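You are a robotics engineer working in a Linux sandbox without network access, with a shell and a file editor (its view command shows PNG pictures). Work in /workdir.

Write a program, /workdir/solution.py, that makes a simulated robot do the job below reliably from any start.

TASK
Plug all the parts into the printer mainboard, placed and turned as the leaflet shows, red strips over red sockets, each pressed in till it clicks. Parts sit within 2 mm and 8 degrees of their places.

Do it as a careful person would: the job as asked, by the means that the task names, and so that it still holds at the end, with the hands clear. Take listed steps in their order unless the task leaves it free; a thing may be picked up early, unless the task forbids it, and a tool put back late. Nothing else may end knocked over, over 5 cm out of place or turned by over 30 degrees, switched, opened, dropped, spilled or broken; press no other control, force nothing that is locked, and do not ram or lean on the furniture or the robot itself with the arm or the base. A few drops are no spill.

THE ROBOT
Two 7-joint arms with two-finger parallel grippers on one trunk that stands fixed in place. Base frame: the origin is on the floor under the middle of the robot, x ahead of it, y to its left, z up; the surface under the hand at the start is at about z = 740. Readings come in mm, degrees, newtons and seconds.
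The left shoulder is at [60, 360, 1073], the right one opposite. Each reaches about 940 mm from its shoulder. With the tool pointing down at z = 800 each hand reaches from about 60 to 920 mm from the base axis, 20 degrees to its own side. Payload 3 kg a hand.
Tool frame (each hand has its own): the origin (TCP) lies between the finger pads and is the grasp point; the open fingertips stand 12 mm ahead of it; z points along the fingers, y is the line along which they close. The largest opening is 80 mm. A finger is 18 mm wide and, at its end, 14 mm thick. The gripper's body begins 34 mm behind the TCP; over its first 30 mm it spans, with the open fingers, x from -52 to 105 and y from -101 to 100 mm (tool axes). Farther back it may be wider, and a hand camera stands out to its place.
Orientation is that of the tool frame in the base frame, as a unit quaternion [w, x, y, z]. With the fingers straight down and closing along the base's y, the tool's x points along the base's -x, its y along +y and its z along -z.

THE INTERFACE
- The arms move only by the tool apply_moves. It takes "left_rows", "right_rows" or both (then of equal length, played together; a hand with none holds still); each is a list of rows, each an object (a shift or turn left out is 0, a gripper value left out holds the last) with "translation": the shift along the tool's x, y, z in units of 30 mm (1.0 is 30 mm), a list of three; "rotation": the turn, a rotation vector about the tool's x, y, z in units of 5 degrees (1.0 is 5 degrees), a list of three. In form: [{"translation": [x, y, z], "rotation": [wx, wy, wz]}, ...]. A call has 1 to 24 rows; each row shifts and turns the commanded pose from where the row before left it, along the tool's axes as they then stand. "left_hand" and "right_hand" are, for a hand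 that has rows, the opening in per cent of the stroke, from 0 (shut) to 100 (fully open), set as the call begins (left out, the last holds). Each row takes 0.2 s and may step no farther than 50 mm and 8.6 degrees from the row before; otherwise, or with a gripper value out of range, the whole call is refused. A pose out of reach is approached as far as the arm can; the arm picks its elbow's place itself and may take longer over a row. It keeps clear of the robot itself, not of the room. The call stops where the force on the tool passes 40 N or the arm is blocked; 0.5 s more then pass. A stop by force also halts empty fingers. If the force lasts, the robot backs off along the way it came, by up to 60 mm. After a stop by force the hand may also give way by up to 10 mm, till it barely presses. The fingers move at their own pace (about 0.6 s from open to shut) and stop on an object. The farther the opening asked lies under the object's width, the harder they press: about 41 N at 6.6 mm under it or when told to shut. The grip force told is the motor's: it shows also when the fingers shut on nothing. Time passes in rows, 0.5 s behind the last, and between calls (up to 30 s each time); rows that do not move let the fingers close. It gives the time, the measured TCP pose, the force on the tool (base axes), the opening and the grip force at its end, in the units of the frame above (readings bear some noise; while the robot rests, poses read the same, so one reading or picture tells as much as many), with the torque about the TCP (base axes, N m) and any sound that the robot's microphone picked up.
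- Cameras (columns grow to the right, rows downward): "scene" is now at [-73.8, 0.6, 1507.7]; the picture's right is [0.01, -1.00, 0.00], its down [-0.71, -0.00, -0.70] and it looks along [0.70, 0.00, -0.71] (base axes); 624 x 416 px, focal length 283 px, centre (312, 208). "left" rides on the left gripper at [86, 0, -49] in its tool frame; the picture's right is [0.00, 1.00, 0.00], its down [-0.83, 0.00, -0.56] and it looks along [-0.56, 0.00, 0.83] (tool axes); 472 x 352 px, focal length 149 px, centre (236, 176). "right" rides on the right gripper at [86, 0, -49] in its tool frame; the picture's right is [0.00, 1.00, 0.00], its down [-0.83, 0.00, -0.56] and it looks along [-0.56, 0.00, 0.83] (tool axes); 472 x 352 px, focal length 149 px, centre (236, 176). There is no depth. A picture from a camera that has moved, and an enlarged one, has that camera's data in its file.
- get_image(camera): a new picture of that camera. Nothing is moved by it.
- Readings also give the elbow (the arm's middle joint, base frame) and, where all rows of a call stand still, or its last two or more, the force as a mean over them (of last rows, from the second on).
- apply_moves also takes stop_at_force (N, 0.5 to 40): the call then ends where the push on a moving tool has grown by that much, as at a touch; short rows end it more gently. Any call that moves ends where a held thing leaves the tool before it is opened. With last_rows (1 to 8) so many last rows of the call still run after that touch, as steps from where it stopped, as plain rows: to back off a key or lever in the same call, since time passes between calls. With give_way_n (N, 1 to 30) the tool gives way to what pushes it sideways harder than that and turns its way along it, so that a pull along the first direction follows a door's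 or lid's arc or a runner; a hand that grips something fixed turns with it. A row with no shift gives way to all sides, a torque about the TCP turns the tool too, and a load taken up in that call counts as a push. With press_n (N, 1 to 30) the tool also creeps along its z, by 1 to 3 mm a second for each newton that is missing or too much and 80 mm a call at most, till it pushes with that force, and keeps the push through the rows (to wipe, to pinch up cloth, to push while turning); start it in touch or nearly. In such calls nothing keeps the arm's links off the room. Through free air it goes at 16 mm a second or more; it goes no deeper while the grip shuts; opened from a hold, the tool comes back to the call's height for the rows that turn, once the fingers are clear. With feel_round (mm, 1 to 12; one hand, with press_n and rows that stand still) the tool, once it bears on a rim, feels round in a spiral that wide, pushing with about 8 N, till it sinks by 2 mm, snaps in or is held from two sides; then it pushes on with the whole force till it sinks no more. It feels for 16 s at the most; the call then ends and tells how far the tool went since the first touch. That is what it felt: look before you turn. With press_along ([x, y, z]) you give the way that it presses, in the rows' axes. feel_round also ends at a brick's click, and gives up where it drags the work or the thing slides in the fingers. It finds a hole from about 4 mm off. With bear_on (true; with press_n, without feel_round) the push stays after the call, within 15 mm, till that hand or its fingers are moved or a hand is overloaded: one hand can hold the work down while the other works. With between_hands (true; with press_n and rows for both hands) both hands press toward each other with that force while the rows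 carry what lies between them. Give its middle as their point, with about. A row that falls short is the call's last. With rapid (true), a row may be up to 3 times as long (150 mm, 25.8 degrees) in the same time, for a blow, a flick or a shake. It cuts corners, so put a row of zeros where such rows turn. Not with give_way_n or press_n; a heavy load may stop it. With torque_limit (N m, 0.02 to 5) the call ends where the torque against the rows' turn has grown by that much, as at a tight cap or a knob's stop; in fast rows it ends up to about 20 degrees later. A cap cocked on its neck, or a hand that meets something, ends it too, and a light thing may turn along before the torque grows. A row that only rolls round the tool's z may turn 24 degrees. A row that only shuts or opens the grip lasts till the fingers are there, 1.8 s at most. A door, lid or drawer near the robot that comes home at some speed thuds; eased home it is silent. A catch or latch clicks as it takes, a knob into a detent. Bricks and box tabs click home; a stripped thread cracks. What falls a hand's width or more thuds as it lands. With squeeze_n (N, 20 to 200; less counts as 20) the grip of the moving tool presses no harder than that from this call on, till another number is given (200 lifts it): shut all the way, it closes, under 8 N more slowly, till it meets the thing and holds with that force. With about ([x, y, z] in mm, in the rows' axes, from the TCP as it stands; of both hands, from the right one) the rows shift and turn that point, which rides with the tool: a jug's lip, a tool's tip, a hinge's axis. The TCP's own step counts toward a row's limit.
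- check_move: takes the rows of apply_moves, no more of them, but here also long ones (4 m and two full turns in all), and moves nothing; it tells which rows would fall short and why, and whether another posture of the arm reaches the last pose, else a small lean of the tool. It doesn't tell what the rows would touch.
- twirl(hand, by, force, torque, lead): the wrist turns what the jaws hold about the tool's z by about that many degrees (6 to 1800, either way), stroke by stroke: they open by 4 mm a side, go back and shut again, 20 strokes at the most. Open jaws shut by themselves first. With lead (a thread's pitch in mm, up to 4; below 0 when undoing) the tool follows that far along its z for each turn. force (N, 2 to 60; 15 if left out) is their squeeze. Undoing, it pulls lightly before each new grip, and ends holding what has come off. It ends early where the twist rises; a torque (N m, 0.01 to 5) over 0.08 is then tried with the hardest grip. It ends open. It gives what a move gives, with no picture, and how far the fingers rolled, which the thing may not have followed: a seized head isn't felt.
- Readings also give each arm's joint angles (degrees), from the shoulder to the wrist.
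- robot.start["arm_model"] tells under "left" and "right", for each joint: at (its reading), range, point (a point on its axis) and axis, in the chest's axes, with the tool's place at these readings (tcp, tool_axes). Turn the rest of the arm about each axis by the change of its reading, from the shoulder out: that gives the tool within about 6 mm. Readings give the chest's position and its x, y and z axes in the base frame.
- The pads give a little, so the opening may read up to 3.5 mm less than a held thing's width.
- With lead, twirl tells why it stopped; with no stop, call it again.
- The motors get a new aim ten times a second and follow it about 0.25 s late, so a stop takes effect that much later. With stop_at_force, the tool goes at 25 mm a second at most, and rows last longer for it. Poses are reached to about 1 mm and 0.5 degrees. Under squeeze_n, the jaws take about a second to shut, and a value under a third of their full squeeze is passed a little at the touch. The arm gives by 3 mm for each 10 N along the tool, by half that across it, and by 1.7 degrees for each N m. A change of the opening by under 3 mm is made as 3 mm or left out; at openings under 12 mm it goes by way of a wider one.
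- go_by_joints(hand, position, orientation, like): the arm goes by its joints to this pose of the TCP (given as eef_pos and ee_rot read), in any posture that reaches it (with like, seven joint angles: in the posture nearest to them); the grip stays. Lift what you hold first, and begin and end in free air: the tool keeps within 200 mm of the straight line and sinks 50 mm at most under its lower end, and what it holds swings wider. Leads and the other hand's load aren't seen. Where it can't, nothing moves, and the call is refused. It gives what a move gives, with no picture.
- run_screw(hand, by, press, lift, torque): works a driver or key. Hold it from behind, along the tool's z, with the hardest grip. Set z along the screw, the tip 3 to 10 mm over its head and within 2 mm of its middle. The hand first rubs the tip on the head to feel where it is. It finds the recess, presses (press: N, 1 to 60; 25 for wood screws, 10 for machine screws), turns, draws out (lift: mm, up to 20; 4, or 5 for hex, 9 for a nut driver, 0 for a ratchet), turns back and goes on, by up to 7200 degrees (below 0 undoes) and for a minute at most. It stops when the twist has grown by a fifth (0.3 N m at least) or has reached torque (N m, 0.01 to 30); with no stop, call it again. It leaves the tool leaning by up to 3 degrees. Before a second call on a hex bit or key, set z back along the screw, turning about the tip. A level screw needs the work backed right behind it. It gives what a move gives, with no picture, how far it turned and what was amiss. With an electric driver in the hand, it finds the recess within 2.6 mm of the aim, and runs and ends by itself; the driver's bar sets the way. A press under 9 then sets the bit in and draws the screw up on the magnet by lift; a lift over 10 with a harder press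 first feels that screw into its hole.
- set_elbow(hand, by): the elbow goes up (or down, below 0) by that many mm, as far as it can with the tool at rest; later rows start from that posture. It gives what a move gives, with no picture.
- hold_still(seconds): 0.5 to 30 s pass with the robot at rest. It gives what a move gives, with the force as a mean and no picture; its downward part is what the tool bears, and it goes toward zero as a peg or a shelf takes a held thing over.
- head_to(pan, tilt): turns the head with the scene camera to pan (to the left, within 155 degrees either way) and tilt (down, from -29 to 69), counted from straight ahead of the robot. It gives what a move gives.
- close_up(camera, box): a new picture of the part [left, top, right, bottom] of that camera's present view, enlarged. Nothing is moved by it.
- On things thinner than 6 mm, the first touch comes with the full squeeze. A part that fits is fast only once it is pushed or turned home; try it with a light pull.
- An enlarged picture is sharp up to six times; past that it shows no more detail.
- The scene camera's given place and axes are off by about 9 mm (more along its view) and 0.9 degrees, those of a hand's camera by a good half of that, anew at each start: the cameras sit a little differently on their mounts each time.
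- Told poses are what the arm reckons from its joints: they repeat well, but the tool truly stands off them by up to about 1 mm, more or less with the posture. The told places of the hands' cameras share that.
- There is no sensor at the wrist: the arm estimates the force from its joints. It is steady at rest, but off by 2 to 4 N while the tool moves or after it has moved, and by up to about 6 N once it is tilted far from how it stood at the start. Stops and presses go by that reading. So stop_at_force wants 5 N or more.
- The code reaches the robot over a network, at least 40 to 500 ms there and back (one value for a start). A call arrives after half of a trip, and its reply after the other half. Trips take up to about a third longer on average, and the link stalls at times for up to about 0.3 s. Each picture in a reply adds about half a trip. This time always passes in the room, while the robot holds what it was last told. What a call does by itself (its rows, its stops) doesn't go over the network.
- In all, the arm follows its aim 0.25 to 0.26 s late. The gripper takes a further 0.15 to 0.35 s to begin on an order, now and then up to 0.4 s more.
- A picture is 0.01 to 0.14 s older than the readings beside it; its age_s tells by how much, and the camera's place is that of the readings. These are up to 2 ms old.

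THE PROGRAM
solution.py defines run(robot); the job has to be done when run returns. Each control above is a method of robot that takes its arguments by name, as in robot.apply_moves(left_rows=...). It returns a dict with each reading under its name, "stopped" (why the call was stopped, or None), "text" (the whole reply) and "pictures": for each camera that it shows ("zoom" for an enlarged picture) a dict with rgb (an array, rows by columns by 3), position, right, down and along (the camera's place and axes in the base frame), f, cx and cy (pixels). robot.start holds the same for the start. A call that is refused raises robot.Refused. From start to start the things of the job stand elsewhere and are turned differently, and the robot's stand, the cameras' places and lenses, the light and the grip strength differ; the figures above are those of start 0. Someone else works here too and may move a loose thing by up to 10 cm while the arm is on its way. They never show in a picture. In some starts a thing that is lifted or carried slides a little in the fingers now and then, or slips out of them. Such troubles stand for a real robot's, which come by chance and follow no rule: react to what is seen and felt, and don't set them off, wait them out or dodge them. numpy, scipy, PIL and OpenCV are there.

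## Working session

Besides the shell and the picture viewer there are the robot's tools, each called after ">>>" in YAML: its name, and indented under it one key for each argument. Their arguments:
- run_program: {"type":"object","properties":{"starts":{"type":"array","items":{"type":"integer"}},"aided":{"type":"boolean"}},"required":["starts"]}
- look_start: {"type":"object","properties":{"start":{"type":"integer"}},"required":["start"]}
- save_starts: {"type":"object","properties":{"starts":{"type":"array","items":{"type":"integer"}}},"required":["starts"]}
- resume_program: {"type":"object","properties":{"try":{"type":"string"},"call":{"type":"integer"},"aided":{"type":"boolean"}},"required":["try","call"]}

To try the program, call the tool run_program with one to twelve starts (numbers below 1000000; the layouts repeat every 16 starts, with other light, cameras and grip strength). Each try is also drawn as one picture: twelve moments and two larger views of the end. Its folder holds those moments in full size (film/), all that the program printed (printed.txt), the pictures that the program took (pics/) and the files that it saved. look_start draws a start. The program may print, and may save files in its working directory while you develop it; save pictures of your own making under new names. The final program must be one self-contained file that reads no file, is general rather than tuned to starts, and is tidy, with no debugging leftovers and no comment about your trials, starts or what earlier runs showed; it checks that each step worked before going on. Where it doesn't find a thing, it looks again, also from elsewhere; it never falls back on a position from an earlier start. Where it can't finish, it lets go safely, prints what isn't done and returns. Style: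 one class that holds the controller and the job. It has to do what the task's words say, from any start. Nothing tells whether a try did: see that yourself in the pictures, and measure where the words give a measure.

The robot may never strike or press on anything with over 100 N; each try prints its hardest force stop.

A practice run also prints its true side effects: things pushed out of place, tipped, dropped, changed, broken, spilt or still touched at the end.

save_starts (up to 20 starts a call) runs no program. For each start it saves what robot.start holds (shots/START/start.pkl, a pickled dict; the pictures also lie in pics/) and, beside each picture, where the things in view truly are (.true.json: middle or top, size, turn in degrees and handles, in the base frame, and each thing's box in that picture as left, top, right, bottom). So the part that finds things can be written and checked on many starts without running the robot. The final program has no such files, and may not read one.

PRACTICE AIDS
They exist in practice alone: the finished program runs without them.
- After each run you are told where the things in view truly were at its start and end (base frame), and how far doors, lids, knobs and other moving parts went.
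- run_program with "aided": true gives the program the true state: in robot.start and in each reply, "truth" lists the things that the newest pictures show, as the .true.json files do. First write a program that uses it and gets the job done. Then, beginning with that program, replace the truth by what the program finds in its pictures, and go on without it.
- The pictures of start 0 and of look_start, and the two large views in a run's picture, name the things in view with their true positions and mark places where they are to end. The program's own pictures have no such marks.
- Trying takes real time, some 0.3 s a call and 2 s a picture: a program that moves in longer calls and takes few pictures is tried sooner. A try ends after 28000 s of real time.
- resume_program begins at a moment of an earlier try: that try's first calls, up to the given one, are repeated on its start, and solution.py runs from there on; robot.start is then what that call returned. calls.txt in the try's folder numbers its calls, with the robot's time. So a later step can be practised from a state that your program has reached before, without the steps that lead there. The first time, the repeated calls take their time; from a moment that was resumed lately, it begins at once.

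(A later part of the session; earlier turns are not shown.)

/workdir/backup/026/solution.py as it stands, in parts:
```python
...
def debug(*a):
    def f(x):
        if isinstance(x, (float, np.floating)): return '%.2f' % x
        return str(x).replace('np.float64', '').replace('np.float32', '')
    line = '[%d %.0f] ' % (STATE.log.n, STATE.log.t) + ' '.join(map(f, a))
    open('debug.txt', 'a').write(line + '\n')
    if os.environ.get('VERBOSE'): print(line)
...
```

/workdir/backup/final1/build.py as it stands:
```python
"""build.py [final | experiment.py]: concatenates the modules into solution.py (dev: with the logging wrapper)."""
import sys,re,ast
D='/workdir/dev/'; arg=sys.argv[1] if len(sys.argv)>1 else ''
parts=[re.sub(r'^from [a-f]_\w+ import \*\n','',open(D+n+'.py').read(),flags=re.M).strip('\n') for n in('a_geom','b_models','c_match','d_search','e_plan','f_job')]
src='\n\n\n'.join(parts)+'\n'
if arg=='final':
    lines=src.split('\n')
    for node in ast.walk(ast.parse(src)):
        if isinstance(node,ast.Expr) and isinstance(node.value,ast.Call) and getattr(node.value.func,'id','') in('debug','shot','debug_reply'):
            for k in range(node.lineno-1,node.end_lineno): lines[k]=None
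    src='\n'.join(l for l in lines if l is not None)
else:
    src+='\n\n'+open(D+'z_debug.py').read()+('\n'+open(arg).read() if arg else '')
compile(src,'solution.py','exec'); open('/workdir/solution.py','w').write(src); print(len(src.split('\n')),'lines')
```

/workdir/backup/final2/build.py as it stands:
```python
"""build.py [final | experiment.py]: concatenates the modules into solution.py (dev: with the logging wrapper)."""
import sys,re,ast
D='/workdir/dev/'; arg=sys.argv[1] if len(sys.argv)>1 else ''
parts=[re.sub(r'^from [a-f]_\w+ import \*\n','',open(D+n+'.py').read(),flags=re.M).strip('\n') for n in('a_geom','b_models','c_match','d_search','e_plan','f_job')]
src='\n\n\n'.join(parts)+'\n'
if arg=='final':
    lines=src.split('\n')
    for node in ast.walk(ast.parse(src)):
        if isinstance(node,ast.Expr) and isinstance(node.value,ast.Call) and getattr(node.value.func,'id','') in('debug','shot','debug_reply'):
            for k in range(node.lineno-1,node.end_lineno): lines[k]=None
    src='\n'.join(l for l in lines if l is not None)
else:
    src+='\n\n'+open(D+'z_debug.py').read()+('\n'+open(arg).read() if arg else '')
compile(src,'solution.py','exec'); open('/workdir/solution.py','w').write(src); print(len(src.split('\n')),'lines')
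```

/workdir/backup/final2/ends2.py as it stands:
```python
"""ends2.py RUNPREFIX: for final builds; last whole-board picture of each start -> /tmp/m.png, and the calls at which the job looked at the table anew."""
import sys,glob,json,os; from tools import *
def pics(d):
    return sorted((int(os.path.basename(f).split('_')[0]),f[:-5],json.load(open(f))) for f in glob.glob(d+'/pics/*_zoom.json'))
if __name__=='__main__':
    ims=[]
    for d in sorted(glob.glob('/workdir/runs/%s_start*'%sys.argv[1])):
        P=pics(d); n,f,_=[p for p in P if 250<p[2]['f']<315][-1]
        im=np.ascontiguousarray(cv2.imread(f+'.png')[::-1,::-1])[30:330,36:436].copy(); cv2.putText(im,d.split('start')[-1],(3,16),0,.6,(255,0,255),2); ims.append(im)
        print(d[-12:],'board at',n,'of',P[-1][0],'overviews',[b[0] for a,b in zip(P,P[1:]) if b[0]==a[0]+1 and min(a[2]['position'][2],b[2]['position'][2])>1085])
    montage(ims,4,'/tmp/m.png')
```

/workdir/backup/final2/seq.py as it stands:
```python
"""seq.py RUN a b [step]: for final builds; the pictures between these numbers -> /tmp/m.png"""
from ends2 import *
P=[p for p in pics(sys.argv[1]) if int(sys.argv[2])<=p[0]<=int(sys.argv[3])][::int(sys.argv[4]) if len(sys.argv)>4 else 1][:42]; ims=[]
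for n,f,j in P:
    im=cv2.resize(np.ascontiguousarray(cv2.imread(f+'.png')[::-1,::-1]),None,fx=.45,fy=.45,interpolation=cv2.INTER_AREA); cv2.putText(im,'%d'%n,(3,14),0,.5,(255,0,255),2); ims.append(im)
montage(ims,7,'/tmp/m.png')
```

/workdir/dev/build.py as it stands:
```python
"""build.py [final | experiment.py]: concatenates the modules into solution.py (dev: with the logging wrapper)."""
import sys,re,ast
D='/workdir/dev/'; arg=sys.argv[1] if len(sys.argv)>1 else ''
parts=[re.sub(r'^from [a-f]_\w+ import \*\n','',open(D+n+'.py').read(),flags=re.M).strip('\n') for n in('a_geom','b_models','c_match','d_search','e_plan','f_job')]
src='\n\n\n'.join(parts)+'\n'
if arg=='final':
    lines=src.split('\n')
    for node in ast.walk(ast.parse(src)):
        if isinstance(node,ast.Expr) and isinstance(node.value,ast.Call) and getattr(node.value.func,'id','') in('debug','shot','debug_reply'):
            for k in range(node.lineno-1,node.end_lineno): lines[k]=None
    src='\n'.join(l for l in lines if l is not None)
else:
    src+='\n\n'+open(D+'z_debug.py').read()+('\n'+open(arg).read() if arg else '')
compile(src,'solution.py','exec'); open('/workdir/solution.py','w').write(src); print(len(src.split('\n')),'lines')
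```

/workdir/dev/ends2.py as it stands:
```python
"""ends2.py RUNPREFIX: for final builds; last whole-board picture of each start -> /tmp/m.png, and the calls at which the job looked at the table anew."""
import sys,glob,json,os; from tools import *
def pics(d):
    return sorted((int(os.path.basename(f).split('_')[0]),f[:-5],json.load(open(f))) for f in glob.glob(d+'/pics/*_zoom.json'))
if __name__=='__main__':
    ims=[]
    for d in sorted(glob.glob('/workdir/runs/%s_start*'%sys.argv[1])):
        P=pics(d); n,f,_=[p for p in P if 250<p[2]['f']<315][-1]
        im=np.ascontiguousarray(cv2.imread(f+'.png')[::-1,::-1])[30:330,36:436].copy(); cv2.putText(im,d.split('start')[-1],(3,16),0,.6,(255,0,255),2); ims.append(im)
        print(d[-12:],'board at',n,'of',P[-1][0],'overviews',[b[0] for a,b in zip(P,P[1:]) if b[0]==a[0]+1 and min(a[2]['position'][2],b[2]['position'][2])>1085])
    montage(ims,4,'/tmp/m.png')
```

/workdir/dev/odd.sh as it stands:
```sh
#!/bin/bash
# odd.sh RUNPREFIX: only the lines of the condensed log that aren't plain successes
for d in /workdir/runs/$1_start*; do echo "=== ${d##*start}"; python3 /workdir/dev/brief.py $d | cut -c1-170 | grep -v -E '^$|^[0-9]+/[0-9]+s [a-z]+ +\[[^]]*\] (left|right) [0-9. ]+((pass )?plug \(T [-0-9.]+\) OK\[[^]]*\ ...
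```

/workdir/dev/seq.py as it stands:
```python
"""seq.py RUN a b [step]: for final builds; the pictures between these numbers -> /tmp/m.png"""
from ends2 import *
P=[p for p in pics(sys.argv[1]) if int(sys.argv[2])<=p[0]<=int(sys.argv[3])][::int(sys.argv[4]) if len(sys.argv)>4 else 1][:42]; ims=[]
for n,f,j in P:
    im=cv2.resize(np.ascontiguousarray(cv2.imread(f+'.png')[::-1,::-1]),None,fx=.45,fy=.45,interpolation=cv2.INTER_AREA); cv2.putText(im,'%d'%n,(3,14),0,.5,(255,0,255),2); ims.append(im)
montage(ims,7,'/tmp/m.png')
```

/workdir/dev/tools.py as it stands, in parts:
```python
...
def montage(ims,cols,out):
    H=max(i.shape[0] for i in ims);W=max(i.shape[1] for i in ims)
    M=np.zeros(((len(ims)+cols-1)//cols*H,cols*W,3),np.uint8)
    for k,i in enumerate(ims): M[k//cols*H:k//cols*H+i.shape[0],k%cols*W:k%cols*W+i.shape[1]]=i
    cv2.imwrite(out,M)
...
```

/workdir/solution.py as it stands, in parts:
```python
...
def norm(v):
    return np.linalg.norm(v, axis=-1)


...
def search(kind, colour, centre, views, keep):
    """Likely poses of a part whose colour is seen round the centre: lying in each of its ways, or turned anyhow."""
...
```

View /tmp/a.png

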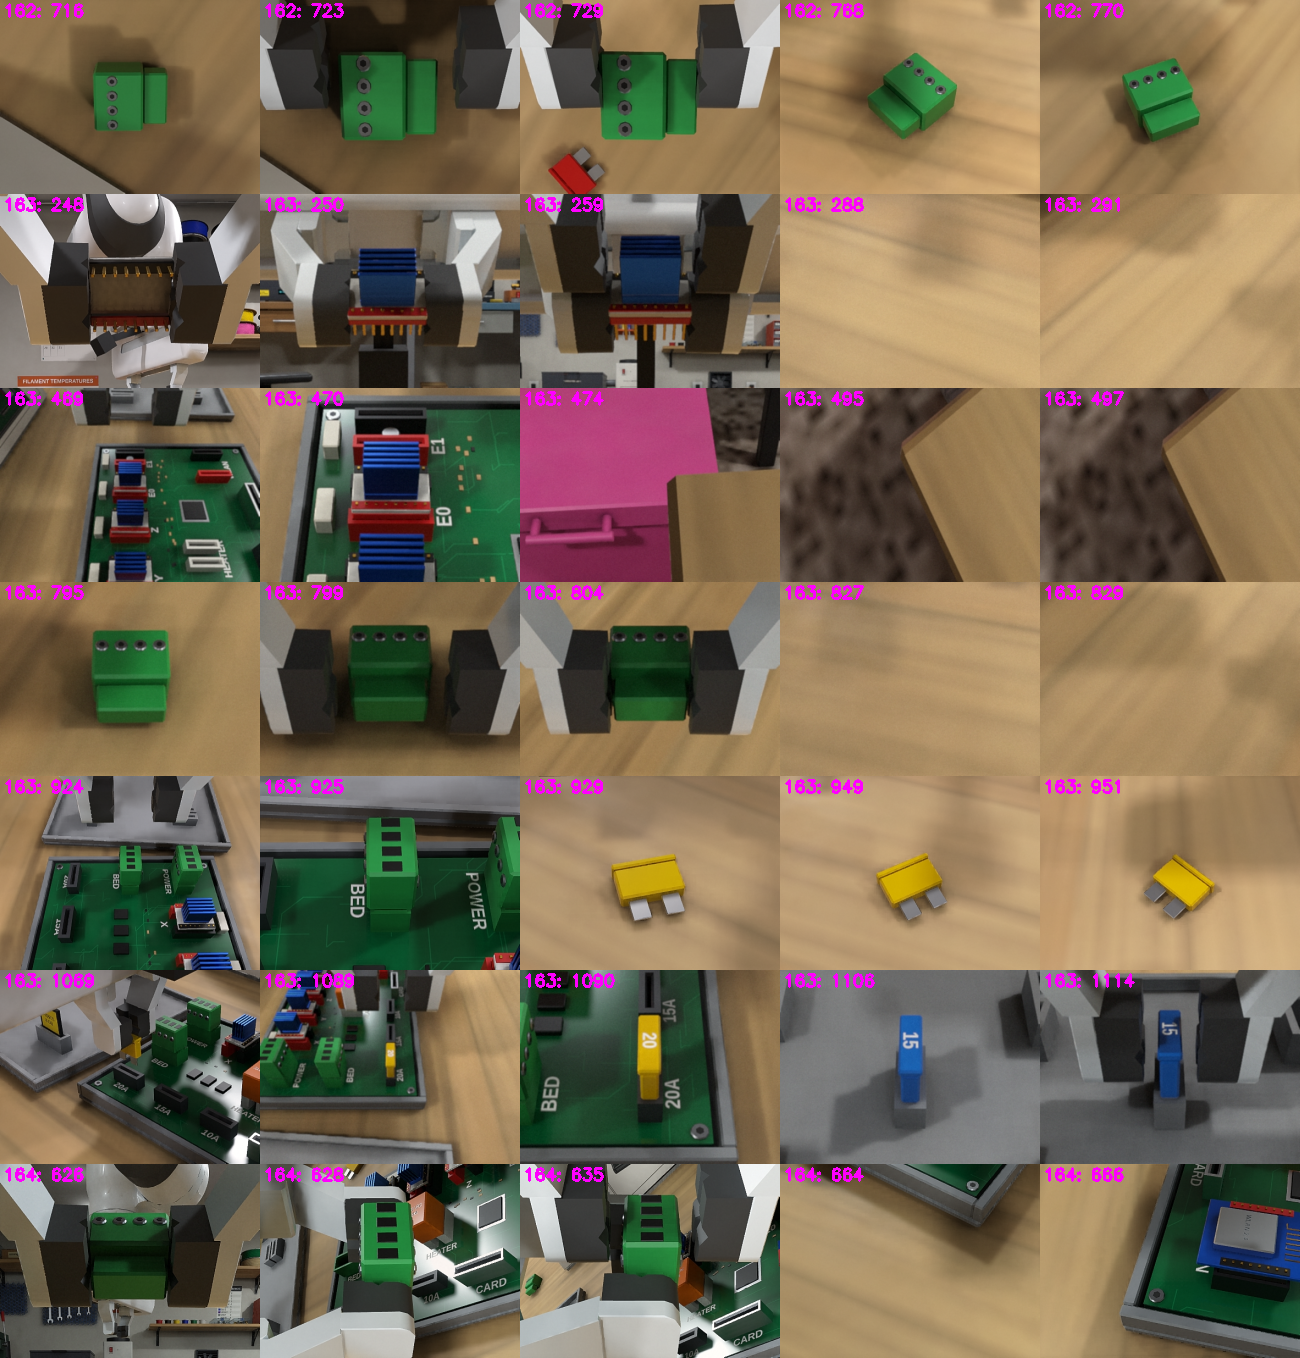

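View /tmp/b.png

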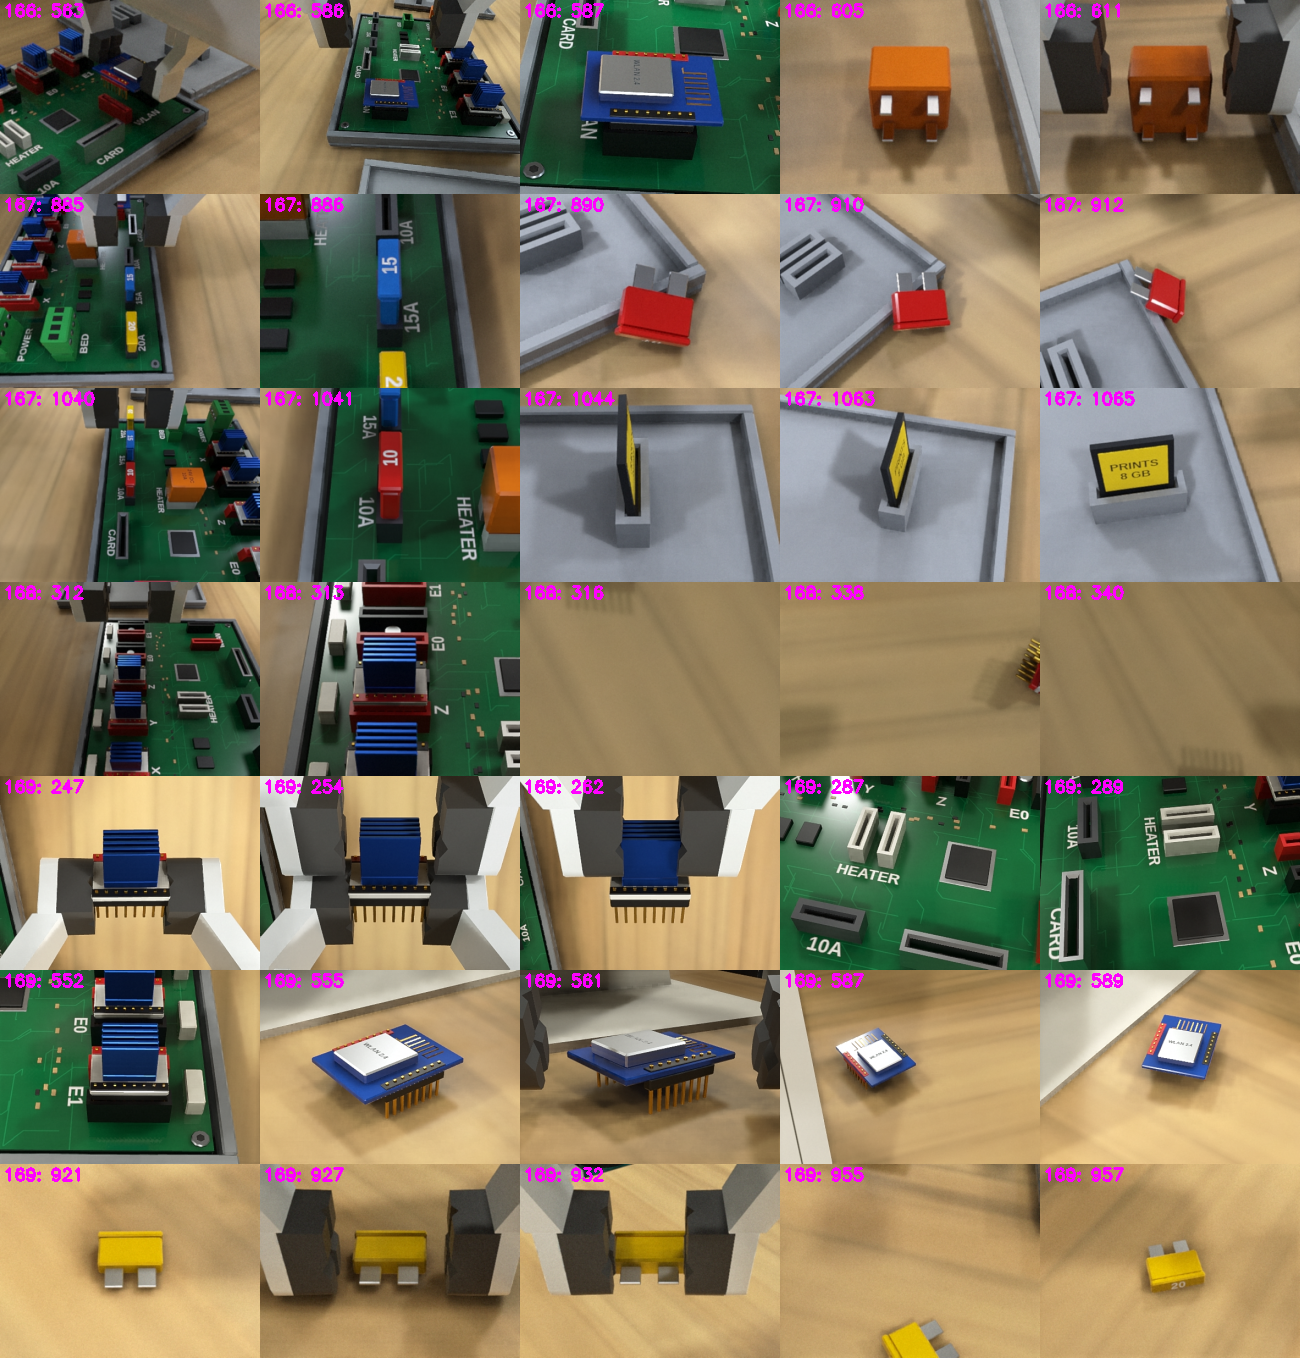

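```bash
cd /workdir/dev; python3 seq.py ../runs/031_start163 286 372; cp /tmp/m.png /tmp/a.png; python3 seq.py ../runs/031_start166 505 590; cp /tmp/m.png /tmp/b.png; python3 - <<'EOF'
from ends2 import *
for n,f,j in pics('../runs/031_start163'):
    if 286<=n<=372 or 470<=n<=560:
        p=np.array(j['position']); a=np.array(j['along']); d=np.array(j['right'])*(236-j['cx'])/j['f']+np.array(j['down'])*(176-j['cy'])/j['f']+a
        print(n,(p+d*(745-p[2])/d[2])[:2].round(),round(j['f']),end=' | ')
EOF
```

```text
286 [617.  59.] 280 | 288 [479.  34.] 725 | 291 [476.  26.] 721 | 293 [476.  27.] 718 | 295 [480.  34.] 720 | 297 [480.  34.] 717 | 299 [476.  27.] 724 | 302 [ 413. -310.] 310 | 304 [ 642. -310.] 309 | 306 [ 851. -311.] 311 | 309 [850. -42.] 310 | 311 [642. -39.] 311 | 313 [412. -40.] 311 | 316 [417. 249.] 310 | 318 [647. 249.] 310 | 320 [857. 248.] 310 | 322 [857. 519.] 311 | 324 [647. 519.] 310 | 327 [416. 519.] 310 | 329 [276. 643.] 869 | 331 [255. 631.] 894 | 334 [719. -56.] 894 | 342 [717. -57.] 717 | 347 [851.  -2.] 719 | 350 [ 463. -269.] 719 | 352 [ 465. 1160.] 895 | 359 [476. 345.] 684 | 366 [475. 434.] 684 | 368 [649. -48.] 686 | 369 [648.  26.] 348 | 371 [649. -48.] 686 | 372 [649.  27.] 346 | 470 [650.  -5.] 894 | 474 [237. 643.] 894 | 478 [685. 130.] 228 | 479 [674. -80.] 230 | 482 [615.  59.] 281 | 484 [902.   5.] 281 | 486 [625. 265.] 282 | 489 [ 616. -199.] 282 | 493 [615.  60.] 280 | 495 [241. 638.] 894 | 497 [241. 638.] 894 | 499 [241. 638.] 894 | 501 [241. 638.] 894 | 503 [242. 639.] 894 | 505 [250. 631.] 894 | 508 [ 335. -409.] 310 | 510 [ 565. -409.] 310 | 512 [ 775. -409.] 310 | 514 [ 775. -139.] 312 | 516 [ 565. -139.] 310 | 519 [ 336. -139.] 312 | 523 [345. 140.] 309 | 525 [575. 140.] 311 | 527 [785. 140.] 310 | 529 [785. 410.] 310 | 531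 [575. 410.] 310 | 533 [345. 410.] 311 | 536 [ 418. -109.] 717 | 538 [ 422. -109.] 719 | 540 [ 429. -110.] 896 | 543 [ 430. -113.] 712 | 549 [392. -11.] 710 | 552 [ 460. -291.] 712 | 554 [ 554. 3558.] 894 | 560 [481. 462.] 688 | 
```

View /tmp/a.png

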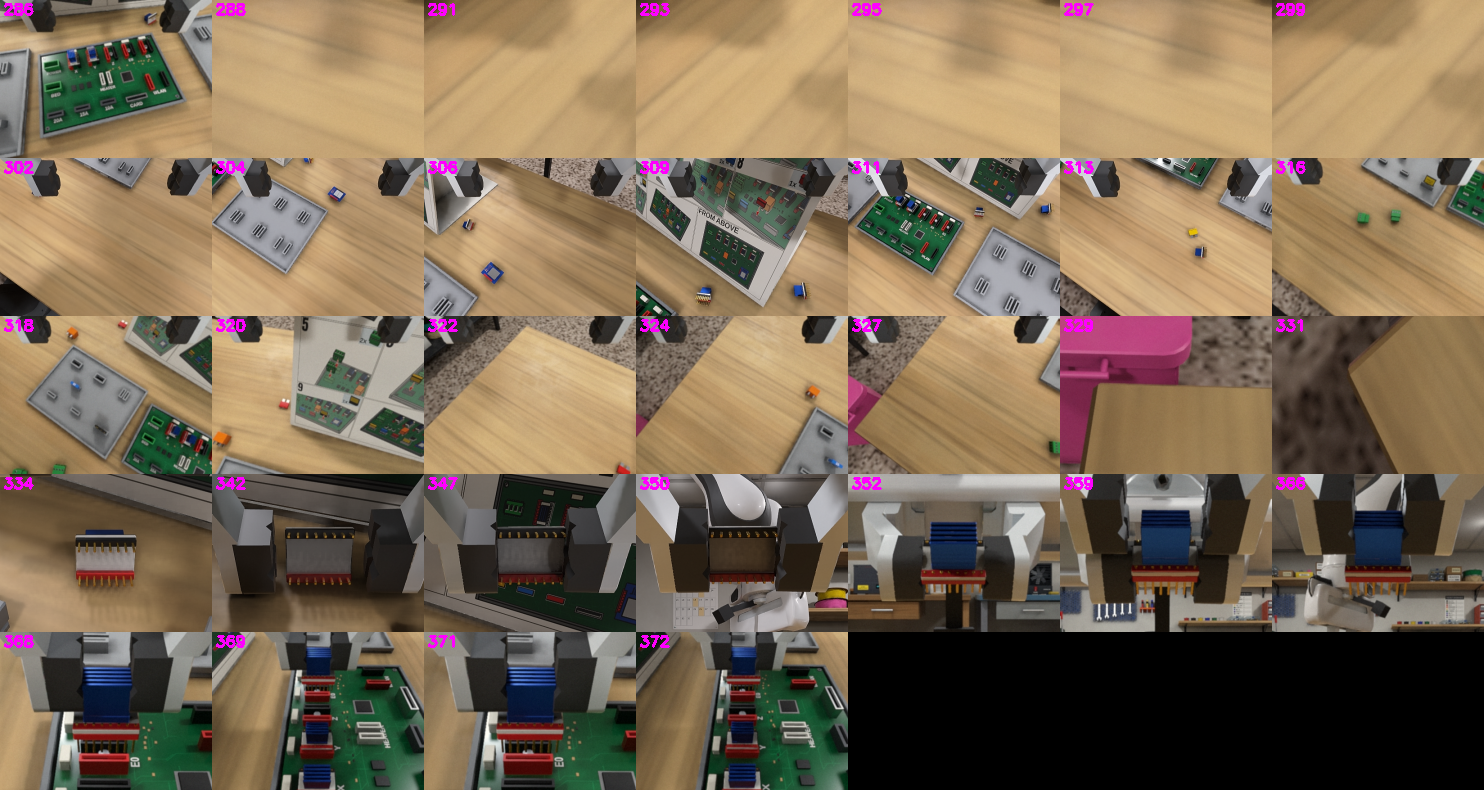

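View /tmp/b.png

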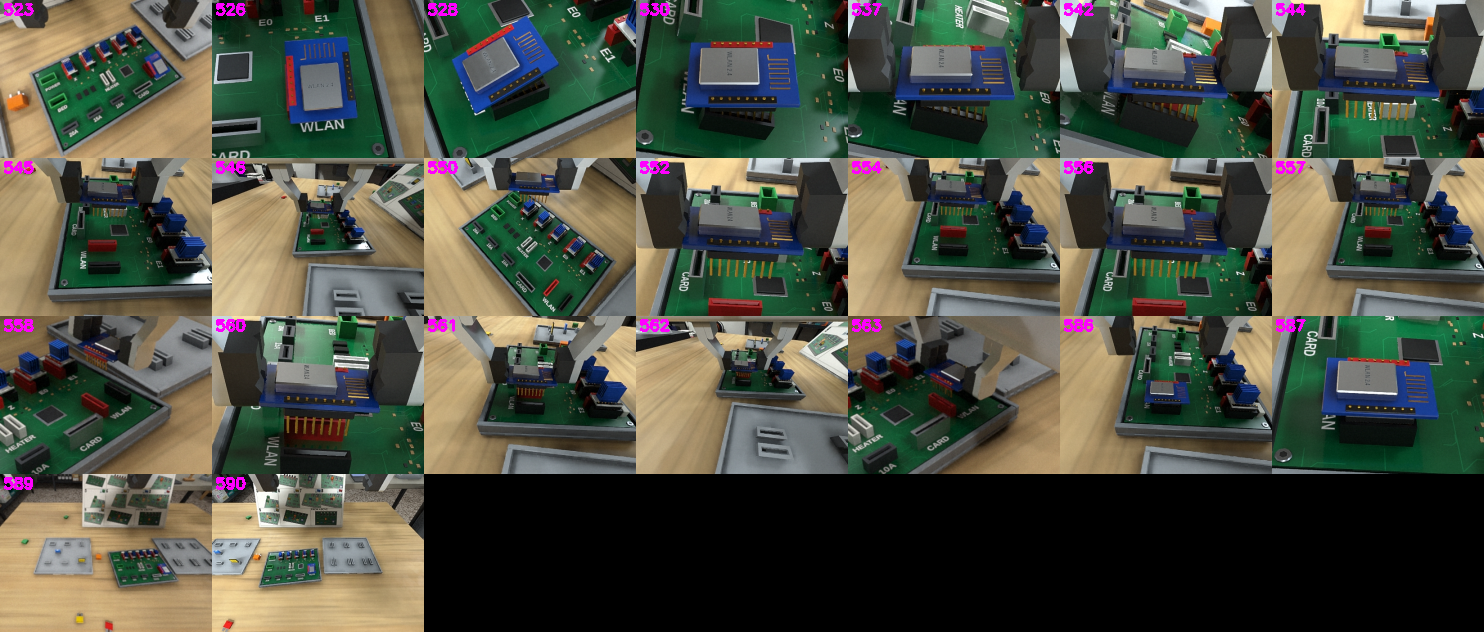

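```bash
cd /workdir/dev; python3 - <<'EOF'
from ends2 import *
P=[p for p in pics('../runs/031_start166') if 440<=p[0]<=523]; print([p[0] for p in P]); ims=[]
for n,f,j in P[-24:]:
    im=cv2.resize(np.ascontiguousarray(cv2.imread(f+'.png')[::-1,::-1]),None,fx=.55,fy=.55,interpolation=cv2.INTER_AREA); cv2.putText(im,'%d'%n,(3,14),0,.5,(255,0,255),2); ims.append(im)
montage(ims,6,'/tmp/m.png')
EOF
ls ../runs/031_start166 ../runs/031_start166/film | head -30; sed -n 440,505p ../runs/031_start166/calls.txt | awk '{printf "%s:%s%s ", $1,$2,substr($4,1,1)}'
```

```text
[445, 446, 449, 457, 462, 464, 465, 467, 468, 469, 471, 472, 473, 496, 497, 498, 523]
../runs/031_start166:
calls.txt
film
film.png
pics
printed.txt
solution.py

../runs/031_start166/film:
00_0s.png
01_53s.png
02_89s.png
03_150s.png
04_244s.png
05_379s.png
06_526s.png
07_718s.png
08_886s.png
09_1094s.png
10_1279s.png
11_1545s.png
440:658.6a 441:659.5a 442:660.5a 443:661.4a 444:662.3a 445:663.2a 446:664.2a 447:665.3a 448:665.6c 449:665.9c 450:666.5c 451:668.3a 452:669.2a 453:670.2a 454:671.1a 455:672.0a 456:673.0a 457:673.9a 458:674.8a 459:675.8a 460:676.7a 461:677.6a 462:678.6a 463:679.6a 464:680.5a 465:681.4a 466:682.4a 467:683.6a 468:684.7a 469:686.8a 470:687.7a 471:690.1a 472:693.2a 473:696.0a 474:696.2c 475:703.6a 476:707.1a 477:707.4c 478:710.5a 479:710.7c 480:715.5a 481:715.7c 482:718.4a 483:719.5a 484:720.7a 485:721.8a 486:724.9a 487:725.2c 488:726.8a 489:727.8a 490:729.3a 491:731.7a 492:731.9c 493:735.0a 494:735.3c 495:735.6c 496:736.3c 497:745.5a 498:746.5a 499:749.0a 500:749.3c 501:756.1a 502:756.4c 503:756.7c 504:760.6a 505:760.8c 
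```

View /tmp/m.png

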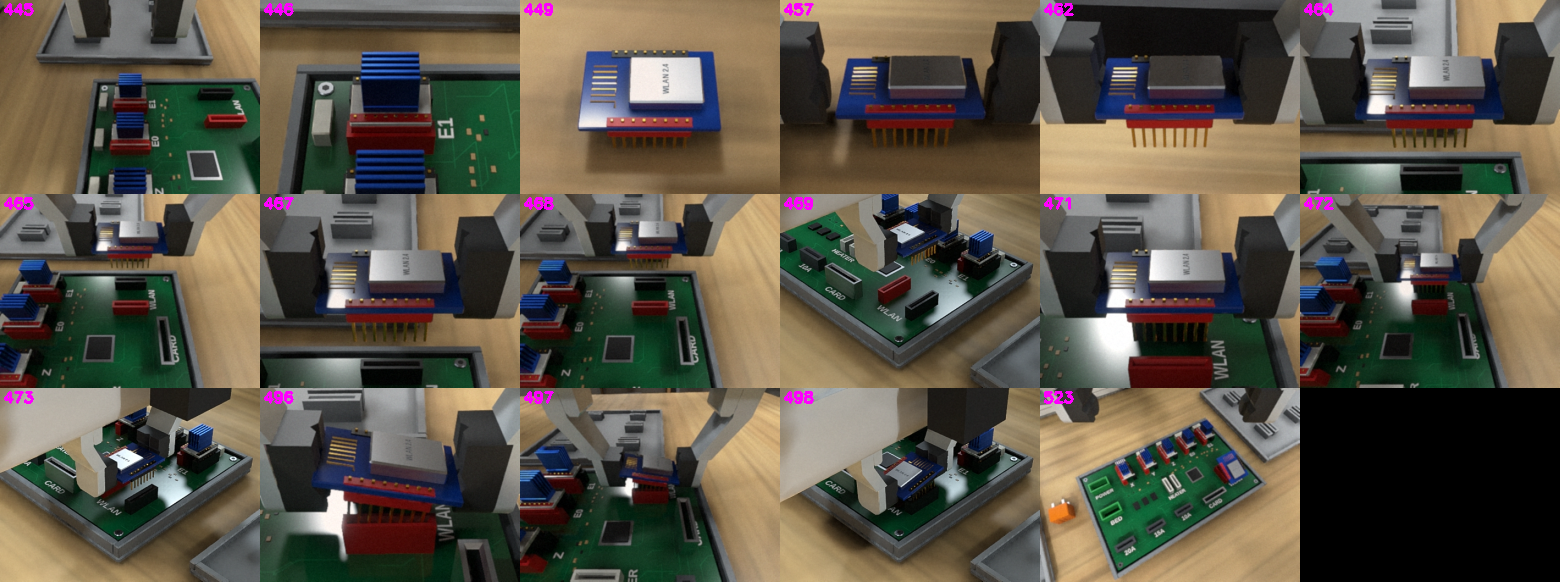

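```bash
cd /workdir; python3 dev/build.py; cat dev/z_debug.py | head -60
```

```text
2118 lines
import pickle, time, traceback, os
np.set_printoptions(precision=2, suppress=True, linewidth=220)
class Log:
    def __init__(s, robot):
        s._r = robot; s.start = robot.start; s.Refused = robot.Refused; s.n = 0; s.t = robot.start.get('time', 0)
        s.f = open('log.pkl', 'wb'); s.add('start', {}, robot.start)
    def add(s, *entry): pickle.dump(entry, s.f); s.n += 1
    def __getattr__(s, n):
        def f(**k):
            o = getattr(s._r, n)(**k); s.add(n, k, o); s.t = o.get('time', s.t); return o
        return f
STATE = Record(log=None, shots=0, job=None)
def debug(*a):
    def f(x):
        if isinstance(x, (float, np.floating)): return '%.2f' % x
        return str(x).replace('np.float64', '').replace('np.float32', '')
    line = '[%d %.0f] ' % (STATE.log.n, STATE.log.t) + ' '.join(map(f, a))
    open('debug.txt', 'a').write(line + '\n')
    if os.environ.get('VERBOSE'): print(line)
def debug_reply(r):
    if r.get('stopped') or r.get('heard'): debug('REPLY', r.get('heard'), (r.get('stopped') or '')[:160])
def shot(name, shape, T, views, others=()):
    n = STATE.log.n
    for v in views:
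        P = edge_samples(shape, T, v, 2.5, others).pixels
        im = v.rgb[:, :, ::-1].astype('u1')
        for u, w in P.round().astype(int): im[w, u] = (255, 0, 255)
        if len(P) and np.ptp(P, axis=0).max() > 260: im = cv2.resize(cv2.copyMakeBorder(im, 60, 60, 0, 0, 0), (260, 260), interpolation=cv2.INTER_AREA); im = cv2.copyMakeBorder(im, 0, 92, 0, 212, 0); P = np.array([[0, 0]])
        c = np.clip(((P.min(0) + P.max(0)) / 2 if len(P) else np.array([236, 176])).astype(int), 130, [342, 222])
        im = np.ascontiguousarray(im[c[1] - 130:c[1] + 130, c[0] - 130:c[0] + 130][::-1, ::-1])
        cv2.putText(im, '%d %s' % (n, name), (2, 12), 0, .45, (0, 0, 0), 3); cv2.putText(im, '%d %s' % (n, name), (2, 12), 0, .45, (255, 255, 255), 1)
        os.makedirs('shots', exist_ok=True); STATE.shots += 1; cv2.imwrite('shots/%04d_%03d.jpg' % (n, STATE.shots), im, [1, 92])
def save_all():
    STATE.log.f.close(); j = STATE.job
    dump = lambda t: (t.kind.name, t.pose)
    pickle.dump(dict(mount=j.mount, fixtures=[dump(t) for t in j.fixtures.values()], loose=[dump(t) for t in j.loose],
                     seated=j.seated), open('state.pkl', 'wb'))
    import resource; debug('MEMORY', resource.getrusage(resource.RUSAGE_SELF).ru_maxrss // 1024, 'cpu', time.process_time())
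def run(robot):
    STATE.log = Log(robot); STATE.job = Assembly(STATE.log)
    try:
        (experiment if 'experiment' in globals() else Assembly.run)(STATE.job)
    except BaseException:
        print(traceback.format_exc()[-700:]); debug(traceback.format_exc())
    finally:
        save_all()
```

>>> run_program:
  starts: [165,166,168]

```text
start 165: the program ran to its end; ended at 1920 s after 1115 calls; force stops 0; side effects: none; picture: runs/032_start165/film.png
truly, at the start (base frame, mm): printer mainboard middle [716.0, 17.0, 752.0], turned -99.0 degrees; stepper driver middle [834.0, 3.0, 747.0], turned 111.0 degrees; stepper driver middle [787.0, -374.0, 747.0], turned -65.0 degrees; stepper driver middle [725.0, -122.0, 747.0], turned 70.0 degrees; wireless module middle [803.0, -280.0, 751.0], turned -4.0 degrees; heater relay middle [863.0, 229.0, 752.0], turned -2.0 degrees; memory card middle [735.0, 178.0, 760.0], turned -90.0 degrees; terminal block middle [643.0, 156.0, 746.0], turned 89.0 degrees; terminal block middle [907.0, 368.0, 746.0], turned -95.0 degrees; driver tray middle [775.0, -240.0, 746.0], turned -90.0 degrees
truly, at the end (base frame, mm): printer mainboard middle [716.0, 17.0, 752.0], turned -99.0 degrees; stepper driver middle [739.0, -62.0, 766.0], turned -98.0 degrees; stepper driver middle [747.0, -4.0, 766.0], turned -99.0 degrees; stepper driver middle [752.0, 24.0, 766.0], turned -98.0 degrees; stepper driver middle [743.0, -33.0, 766.0], turned -99.0 degrees; wireless module middle [680.0, -47.0, 761.0], turned -99.0 degrees; memory card middle [668.0, -6.0, 768.0], turned -99.0 degrees; terminal block middle [761.0, 86.0, 766.0], turned 82.0 degrees; driver tray middle [774.0, -241.0, 746.0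], turned -90.0 degrees; fuse tray middle [775.0, 235.0, 748.0], turned -91.0 degrees
All parts are plugged in.

start 166: the program ran to its end; ended at 1357 s after 941 calls; force stops 0; side effects: none; picture: runs/032_start166/film.png
truly, at the start (base frame, mm): printer mainboard middle [632.0, 38.0, 752.0], turned -89.0 degrees; stepper driver middle [811.0, -313.0, 747.0], turned -88.0 degrees; stepper driver middle [713.0, -190.0, 757.0], turned 90.0 degrees; stepper driver middle [485.0, -197.0, 747.0], turned 173.0 degrees; stepper driver middle [683.0, -267.0, 751.0], turned 24.0 degrees; stepper driver middle [637.0, -190.0, 757.0], turned -90.0 degrees; wireless module middle [432.0, 35.0, 747.0], turned -176.0 degrees; heater relay middle [661.0, 164.0, 748.0], turned -5.0 degrees; memory card middle [635.0, 228.0, 760.0], turned -90.0 degrees; terminal block middle [913.0, 317.0, 746.0], turned -119.0 degrees; terminal block middle [734.0, 477.0, 746.0], turned -13.0 degrees; blade fuse middle [484.0, 233.0, 742.0], turned -91.0 degrees; blade fuse middle [466.0, 161.0, 742.0], turned 77.0 degrees; driver tray middle [675.0, -190.0, 746.0], turned -90.0 degrees; fuse tray middle [675.0, 290.0, 748.0], turned -90.0 degrees; leaflet middle [927.0, 15.0, 873.0], turned -91.0 degrees
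truly, at the end (base frame, mm): printer mainboard middle [632.0, 39.0, 752.0], turned -89.0 degrees; stepper driver middle [667.0, -5.0, 766.0], turned -89.0 degrees; stepper driver middle [666.0, 53.0, 766.0], turned -88.0 degrees; stepper driver middle [667.0, 24.0, 766.0], turned -89.0 degrees; stepper driver middle [668.0, -34.0, 766.0], turned -89.0 degrees; stepper driver middle [665.0, 82.0, 766.0], turned -89.0 degrees; wireless module middle [608.0, -29.0, 761.0], turned -89.0 degrees; heater relay middle [626.0, 41.0, 765.0], turned 91.0 degrees; memory card middle [589.0, 8.0, 768.0], turned -89.0 degrees; terminal block middle [629.0, 114.0, 766.0], turned -89.0 degrees; terminal block middle [665.0, 115.0, 766.0], turned -89.0 degrees; blade fuse middle [591.0, 113.0, 764.0], turned -88.0 degrees; blade fuse middle [592.0, 45.0, 764.0], turned -88.0 degrees; fuse tray middle [675.0, 290.0, 748.0], turned -90.0 degrees; driver tray middle [676.0, -190.0, 746.0], turned -90.0 degrees
All parts are plugged in.

start 168: the program ran to its end; ended at 1702 s after 1115 calls; force stops 0; side effects: none; picture: runs/032_start168/film.png
truly, at the start (base frame, mm): printer mainboard middle [642.0, -3.0, 752.0], turned -91.0 degrees; stepper driver middle [526.0, -344.0, 747.0], turned 151.0 degrees; stepper driver middle [713.0, -240.0, 757.0], turned 90.0 degrees; stepper driver middle [812.0, -314.0, 747.0], turned -119.0 degrees; stepper driver middle [611.0, -281.0, 752.0], turned -43.0 degrees; stepper driver middle [637.0, -240.0, 757.0], turned -90.0 degrees; wireless module middle [668.0, -414.0, 747.0], turned 56.0 degrees; heater relay middle [742.0, 300.0, 753.0], turned 161.0 degrees; memory card middle [635.0, 178.0, 760.0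], turned -90.0 degrees; terminal block middle [574.0, 392.0, 746.0], turned 43.0 degrees; terminal block middle [827.0, 337.0, 746.0], turned -134.0 degrees; blade fuse middle [565.0, 283.0, 742.0], turned -90.0 degrees; blade fuse middle [677.0, 271.0, 756.0], turned -90.0 degrees; blade fuse middle [750.0, 53.0, 742.0], turned -56.0 degrees; fuse tray middle [675.0, 240.0, 748.0], turned -90.0 degrees; driver tray middle [675.0, -240.0, 746.0], turned -90.0 degrees
truly, at the end (base frame, mm): printer mainboard middle [639.0, -2.0, 752.0], turned -92.0 degrees; stepper driver middle [673.0, -19.0, 766.0], turned -92.0 degrees; stepper driver middle [674.0, 10.0, 766.0], turned -92.0 degrees; stepper driver middle [672.0, -48.0, 766.0], turned -92.0 degrees; stepper driver middle [671.0, -77.0, 766.0], turned -91.0 degrees; stepper driver middle [675.0, 39.0, 766.0], turned -92.0 degrees; wireless module middle [612.0, -69.0, 762.0], turned -91.0 degrees; heater relay middle [634.0, 0.0, 765.0], turned -92.0 degrees; memory card middle [594.0, -31.0, 769.0], turned -92.0 degrees; terminal block middle [676.0, 72.0, 766.0], turned 88.0 degrees; terminal block middle [640.0, 73.0, 766.0], turned 88.0 degrees; blade fuse middle [602.0, 75.0, 764.0], turned 88.0 degrees; blade fuse middle [601.0, 40.0, 764.0], turned -92.0 degrees; blade fuse middle [600.0, 7.0, 764.0], turned 89.0 degrees; fuse tray middle [675.0, 240.0, 748.0], turned -90.0 degrees; driver tray middle [674.0, -240.0, 746.0], turned -90.0 degrees
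All parts are plugged in.
```

```bash
cd /workdir; cp backup/final2/solution.py solution.py; md5sum solution.py; bash dev/odd.sh 032 | cut -c1-170 | head -30; python3 - <<'EOF'
import re,glob,numpy as np,collections
peak=collections.defaultdict(list)
for f in sorted(glob.glob('/workdir/runs/03[02]_start*/debug.txt')+glob.glob('/workdir/runs/02[56]_start*/debug.txt')):
    kind=None; F=[]
    for l in open(f):
        if '] PLUG' in l or '] PRESS' in l: kind=re.sub(r'.*(PLUG|PRESS) ','',l).split(' left')[0].split(' right')[0]
        m=re.search(r'\]   push (\S+) \[([^\]]*)\]',l)
        if m: F.append(np.linalg.norm([float(x) for x in m.group(2).split()]))
        m=re.search(r'pushed (\S+) (\S+) \[([^\]]*)\]',l)
        if m:
            last=np.linalg.norm([float(x) for x in m.group(3).split()])
            peak[kind].append((max(F+[last]),max(F),last,m.group(1),f.split('/')[-2])); F=[]
for k,v in peak.items():
    a=np.array([x[0] for x in v]); print(k,len(v),'median %.0f p90 %.0f max %.0f'%(np.median(a),np.percentile(a,90),a.max()),'noclick',sum(x[3]!='True' for x in v),[(round(x[1]),round(x[2]),x[3][0],x[4][-3:]) for x in sorted(v)[-4:]])
EOF
```

```text
1ead44b294152add30e03ef5ff068cc4  solution.py
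=== 165
801/1365s blue [776 270 754] left 16.00 1 plug (T 0.44) OK[] sweep 
901/1551s red [538 51 742] left 8.42 26 
 903 !! advance Run the red fuse isn't where it was 
=== 166
=== 168
226/352s stepp [ 525 -343 747] right 11.50 pass plug 
 281 !! advance Run an arm can't reach its goal plug (T 0.24) OK[] 
 987 !! advance Run no memory card is found that can be taken 
stepper driver 126 median 20 p90 24 max 27 noclick 1 [(26, 24, 'T', '121'), (23, 27, 'T', '113'), (24, 27, 'T', '119'), (25, 27, 'T', '115')]
wireless module 25 median 19 p90 21 max 23 noclick 0 [(21, 17, 'T', '166'), (22, 20, 'T', '115'), (22, 17, 'T', '112'), (23, 19, 'T', '120')]
heater relay 25 median 21 p90 23 max 24 noclick 0 [(22, 21, 'T', '155'), (23, 21, 'T', '108'), (24, 21, 'T', '111'), (23, 24, 'T', '110')]
terminal block 50 median 20 p90 24 max 25 noclick 0 [(21, 24, 'T', '108'), (24, 24, 'T', '168'), (24, 25, 'T', '116'), (23, 25, 'T', '111')]
yellow fuse 25 median 19 p90 22 max 23 noclick 0 [(22, 18, 'T', '122'), (22, 22, 'T', '116'), (22, 18, 'T', '119'), (23, 20, 'T', '111')]
blue fuse 25 median 17 p90 21 max 22 noclick 0 [(19, 20, 'T', '155'), (22, 19, 'T', '119'), (22, 19, 'T', '121'), (22, 18, 'T', '120')]
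red fuse 25 median 18 p90 21 max 21 noclick 0 [(21, 19, 'T', '117'), (21, 17, 'T', '111'), (21, 18, 'T', '132'), (21, 18, 'T', '114')]
memory card 26 median 9 p90 15 max 31 noclick 1 [(13, 15, 'T', '121'), (16, 12, 'T', '113'), (30, 30, 'F', '119'), (31, 4, 'T', '119')]
```

```bash
cd /workdir; awk -F'[][ ]' '$2>=250 && $2<=300' runs/032_start168/debug.txt | grep -v "refit\|moved" | cut -c1-190 | head -40; echo ......; awk -F'[][ ]' '$2>=930 && $2<=1030' runs/032_start168/debug.txt | grep -v "refit\|push" | cut -c1-190 | head -50
```

```text
[251 397] gripped 12.90 14.00 39.60 [0.2 2.8 5.9]
[256 405] in hand 1 stepper driver 0.63 12.90 [ 0.67  0.07 -0.01] [ 0.05  2.18 -0.23] along -0.55
[256 405] PLUG stepper driver left 2 0 20
[258 411] elbow left -61.95 None
[262 416] short [('right', ((13.66276377544433), (2.6663078328538075)), [14.4, 10.3, 10.5, 137.6, 20.5, 13.8, -36.4])]
[264 418] short [('right', ((13.66276377544433), (2.6663078328538075)), [14.5, 10.3, 10.5, 137.6, 20.5, 13.8, -36.4])]
[266 420] short [('right', ((13.66276377544433), (2.6663078328538075)), [14.4, 10.3, 10.5, 137.6, 20.5, 13.8, -36.4])]
[269 420] side 0.56 [-1.2   0.18  1.24] [0.21 0.19 0.03]
[269 420] in hand 2 stepper driver 0.71 12.90 [ 0.86 -0.07 -0.72] [-0.23 -1.43 -0.05] along -1.12
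[273 424] side 0.54 [-0.98  0.28  0.82] [ 0.21  0.18 -0.03]
[273 424] in hand 2 stepper driver 0.71 12.90 [ 0.05  0.07 -0.03] [-0.    0.08 -0.01] along -0.06
[281 434] SETBACK advance Run an arm can't reach its goal
[285 443] UNWOUND left [-12.3, -4.7, -6.4, 132.1, -0.7, 52.8, 11.6] None
[286 446] PLUG stepper driver left 2 0 20
[295 461] side 0.56 [-1.65 -0.01  0.05] [0.21 0.27 0.07]
[295 461] in hand 2 stepper driver 0.72 12.90 [ 0.08  0.   -0.05] [-0.04 -0.06  0.07] along -0.10
[299 465] side 0.52 [-1.41  0.33  0.37] [0.02 0.2  0.16]
[299 465] in hand 2 stepper driver 0.71 12.90 [-0.14 -0.02  0.11] [0.19 0.2  0.32] along 0.18
......
[931 1422] in hand 1 red fuse 0.70 17.40 [-0.57  0.03  0.24] [ 0.16 -0.16  0.13] along 0.61
[931 1422] PASS red fuse left -0.23 [ 0.   -0.71 -0.71]
[933 1429] elbow left -9.36 None
[934 1429] in hand 1 red fuse 0.63 17.40 [ 0.51 -0.03 -0.28] [ 0.08 -0.51  0.17] along -0.58
[936 1434] again red fuse 0.60 79.59 [-1.6  -0.29  0.75] [-0.21 -0.02 -0.13]
[941 1443] approached [-0.24 -0.08 -0.78]
[942 1443] again red fuse 0.40 59.02 [-1.22 -0.83  0.15] [-0.2  -0.32  0.01]
[944 1445] gripped 4.50 5.50 40.20 [-1.5  0.2  3. ]
[949 1454] PLUG red fuse right 11 0 20
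[952 1458] moved mainboard [ 0.24 -0.33 -0.21] [-0.05  0.02  0.09]
[954 1463] short [('left', ((23.0199787452539), (4.644970197933283)), [27.5, 4.9, 2.2, 146.7, 29.7, 10.3, -40.8])]
[956 1465] short [('left', ((23.023881377459794), (4.644970197933283)), [27.5, 4.9, 2.2, 146.7, 29.7, 10.3, -40.8])]
[958 1468] short [('left', ((23.023881377459794), (4.644970197933283)), [27.5, 4.9, 2.2, 146.7, 29.7, 10.3, -40.8])]
[960 1468] moved mainboard [ 0.04 -0.07 -0.02] [-0.03 -0.05 -0.01]
[961 1468] side 0.40 [0.93 0.88 1.02] [-0.03 -0.3   0.06]
[961 1468] in hand 2 red fuse 0.69 4.50 [-2.17  0.06  1.77] [-0.45  0.94  0.69] along 2.79
[964 1472] moved mainboard [-0.07 -0.1  -0.04] [-0.    0.04 -0.03]
[965 1472] side 0.34 [1.23 0.57 0.62] [-0.11 -0.1   0.13]
[965 1472] in hand 2 red fuse 0.66 4.50 [ 0.26 -0.07 -0.25] [-0.14  0.01  0.1 ] along -0.35
[981 1490] REPLY snap 
[982 1491] ERROR red fuse [ 0.2  -0.11  0.11] (0, 0)
[986 1496] moved mainboard [ 0.06 -0.67  0.38] [ 0.05 -0.07  0.2 ]
[987 1496] SITS red fuse None 0.59 62.71 101.41 66.65 [-0.02  0.22  0.46] [0.03 0.31 0.02]
[987 1496] SEATED red fuse []
[987 1496] SETBACK advance Run no memory card is found that can be taken
[992 1508] rough [(array([641.,  -2.]), -92), (array([839., -41.]), -82), (array([675., 239.]), -91), (array([ 677., -238.]), -89)]
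[995 1516] moved mainboard [ 0.81 -1.22  1.42] [ 0.03 -0.06  0.35]
[997 1524] moved leaflet [-6.47 -7.24  2.02] [ 0.08  0.04 -2.23]
[999 1527] moved fuse tray [-1.41  0.73  0.15] [ 0.05 -0.06  0.8 ]
[1002 1533] moved driver tray [ 1.28 -3.03 -0.21] [ 0.08  0.09 -1.29]
[1002 1533] fixtures [(array([639.8,  -2.3, 741.4]), (-91.4)), (array([830.5, -36. , 742. ]), (-84.3)), (array([675.4, 240.3, 740.1]), (-90.0)), (array([ 674.3, -239.5,  739.8]), (-90.0))]
[1005 1541] moved mainboard [-0.4   0.51 -0.28] [-0.01  0.01 -0.02]
```

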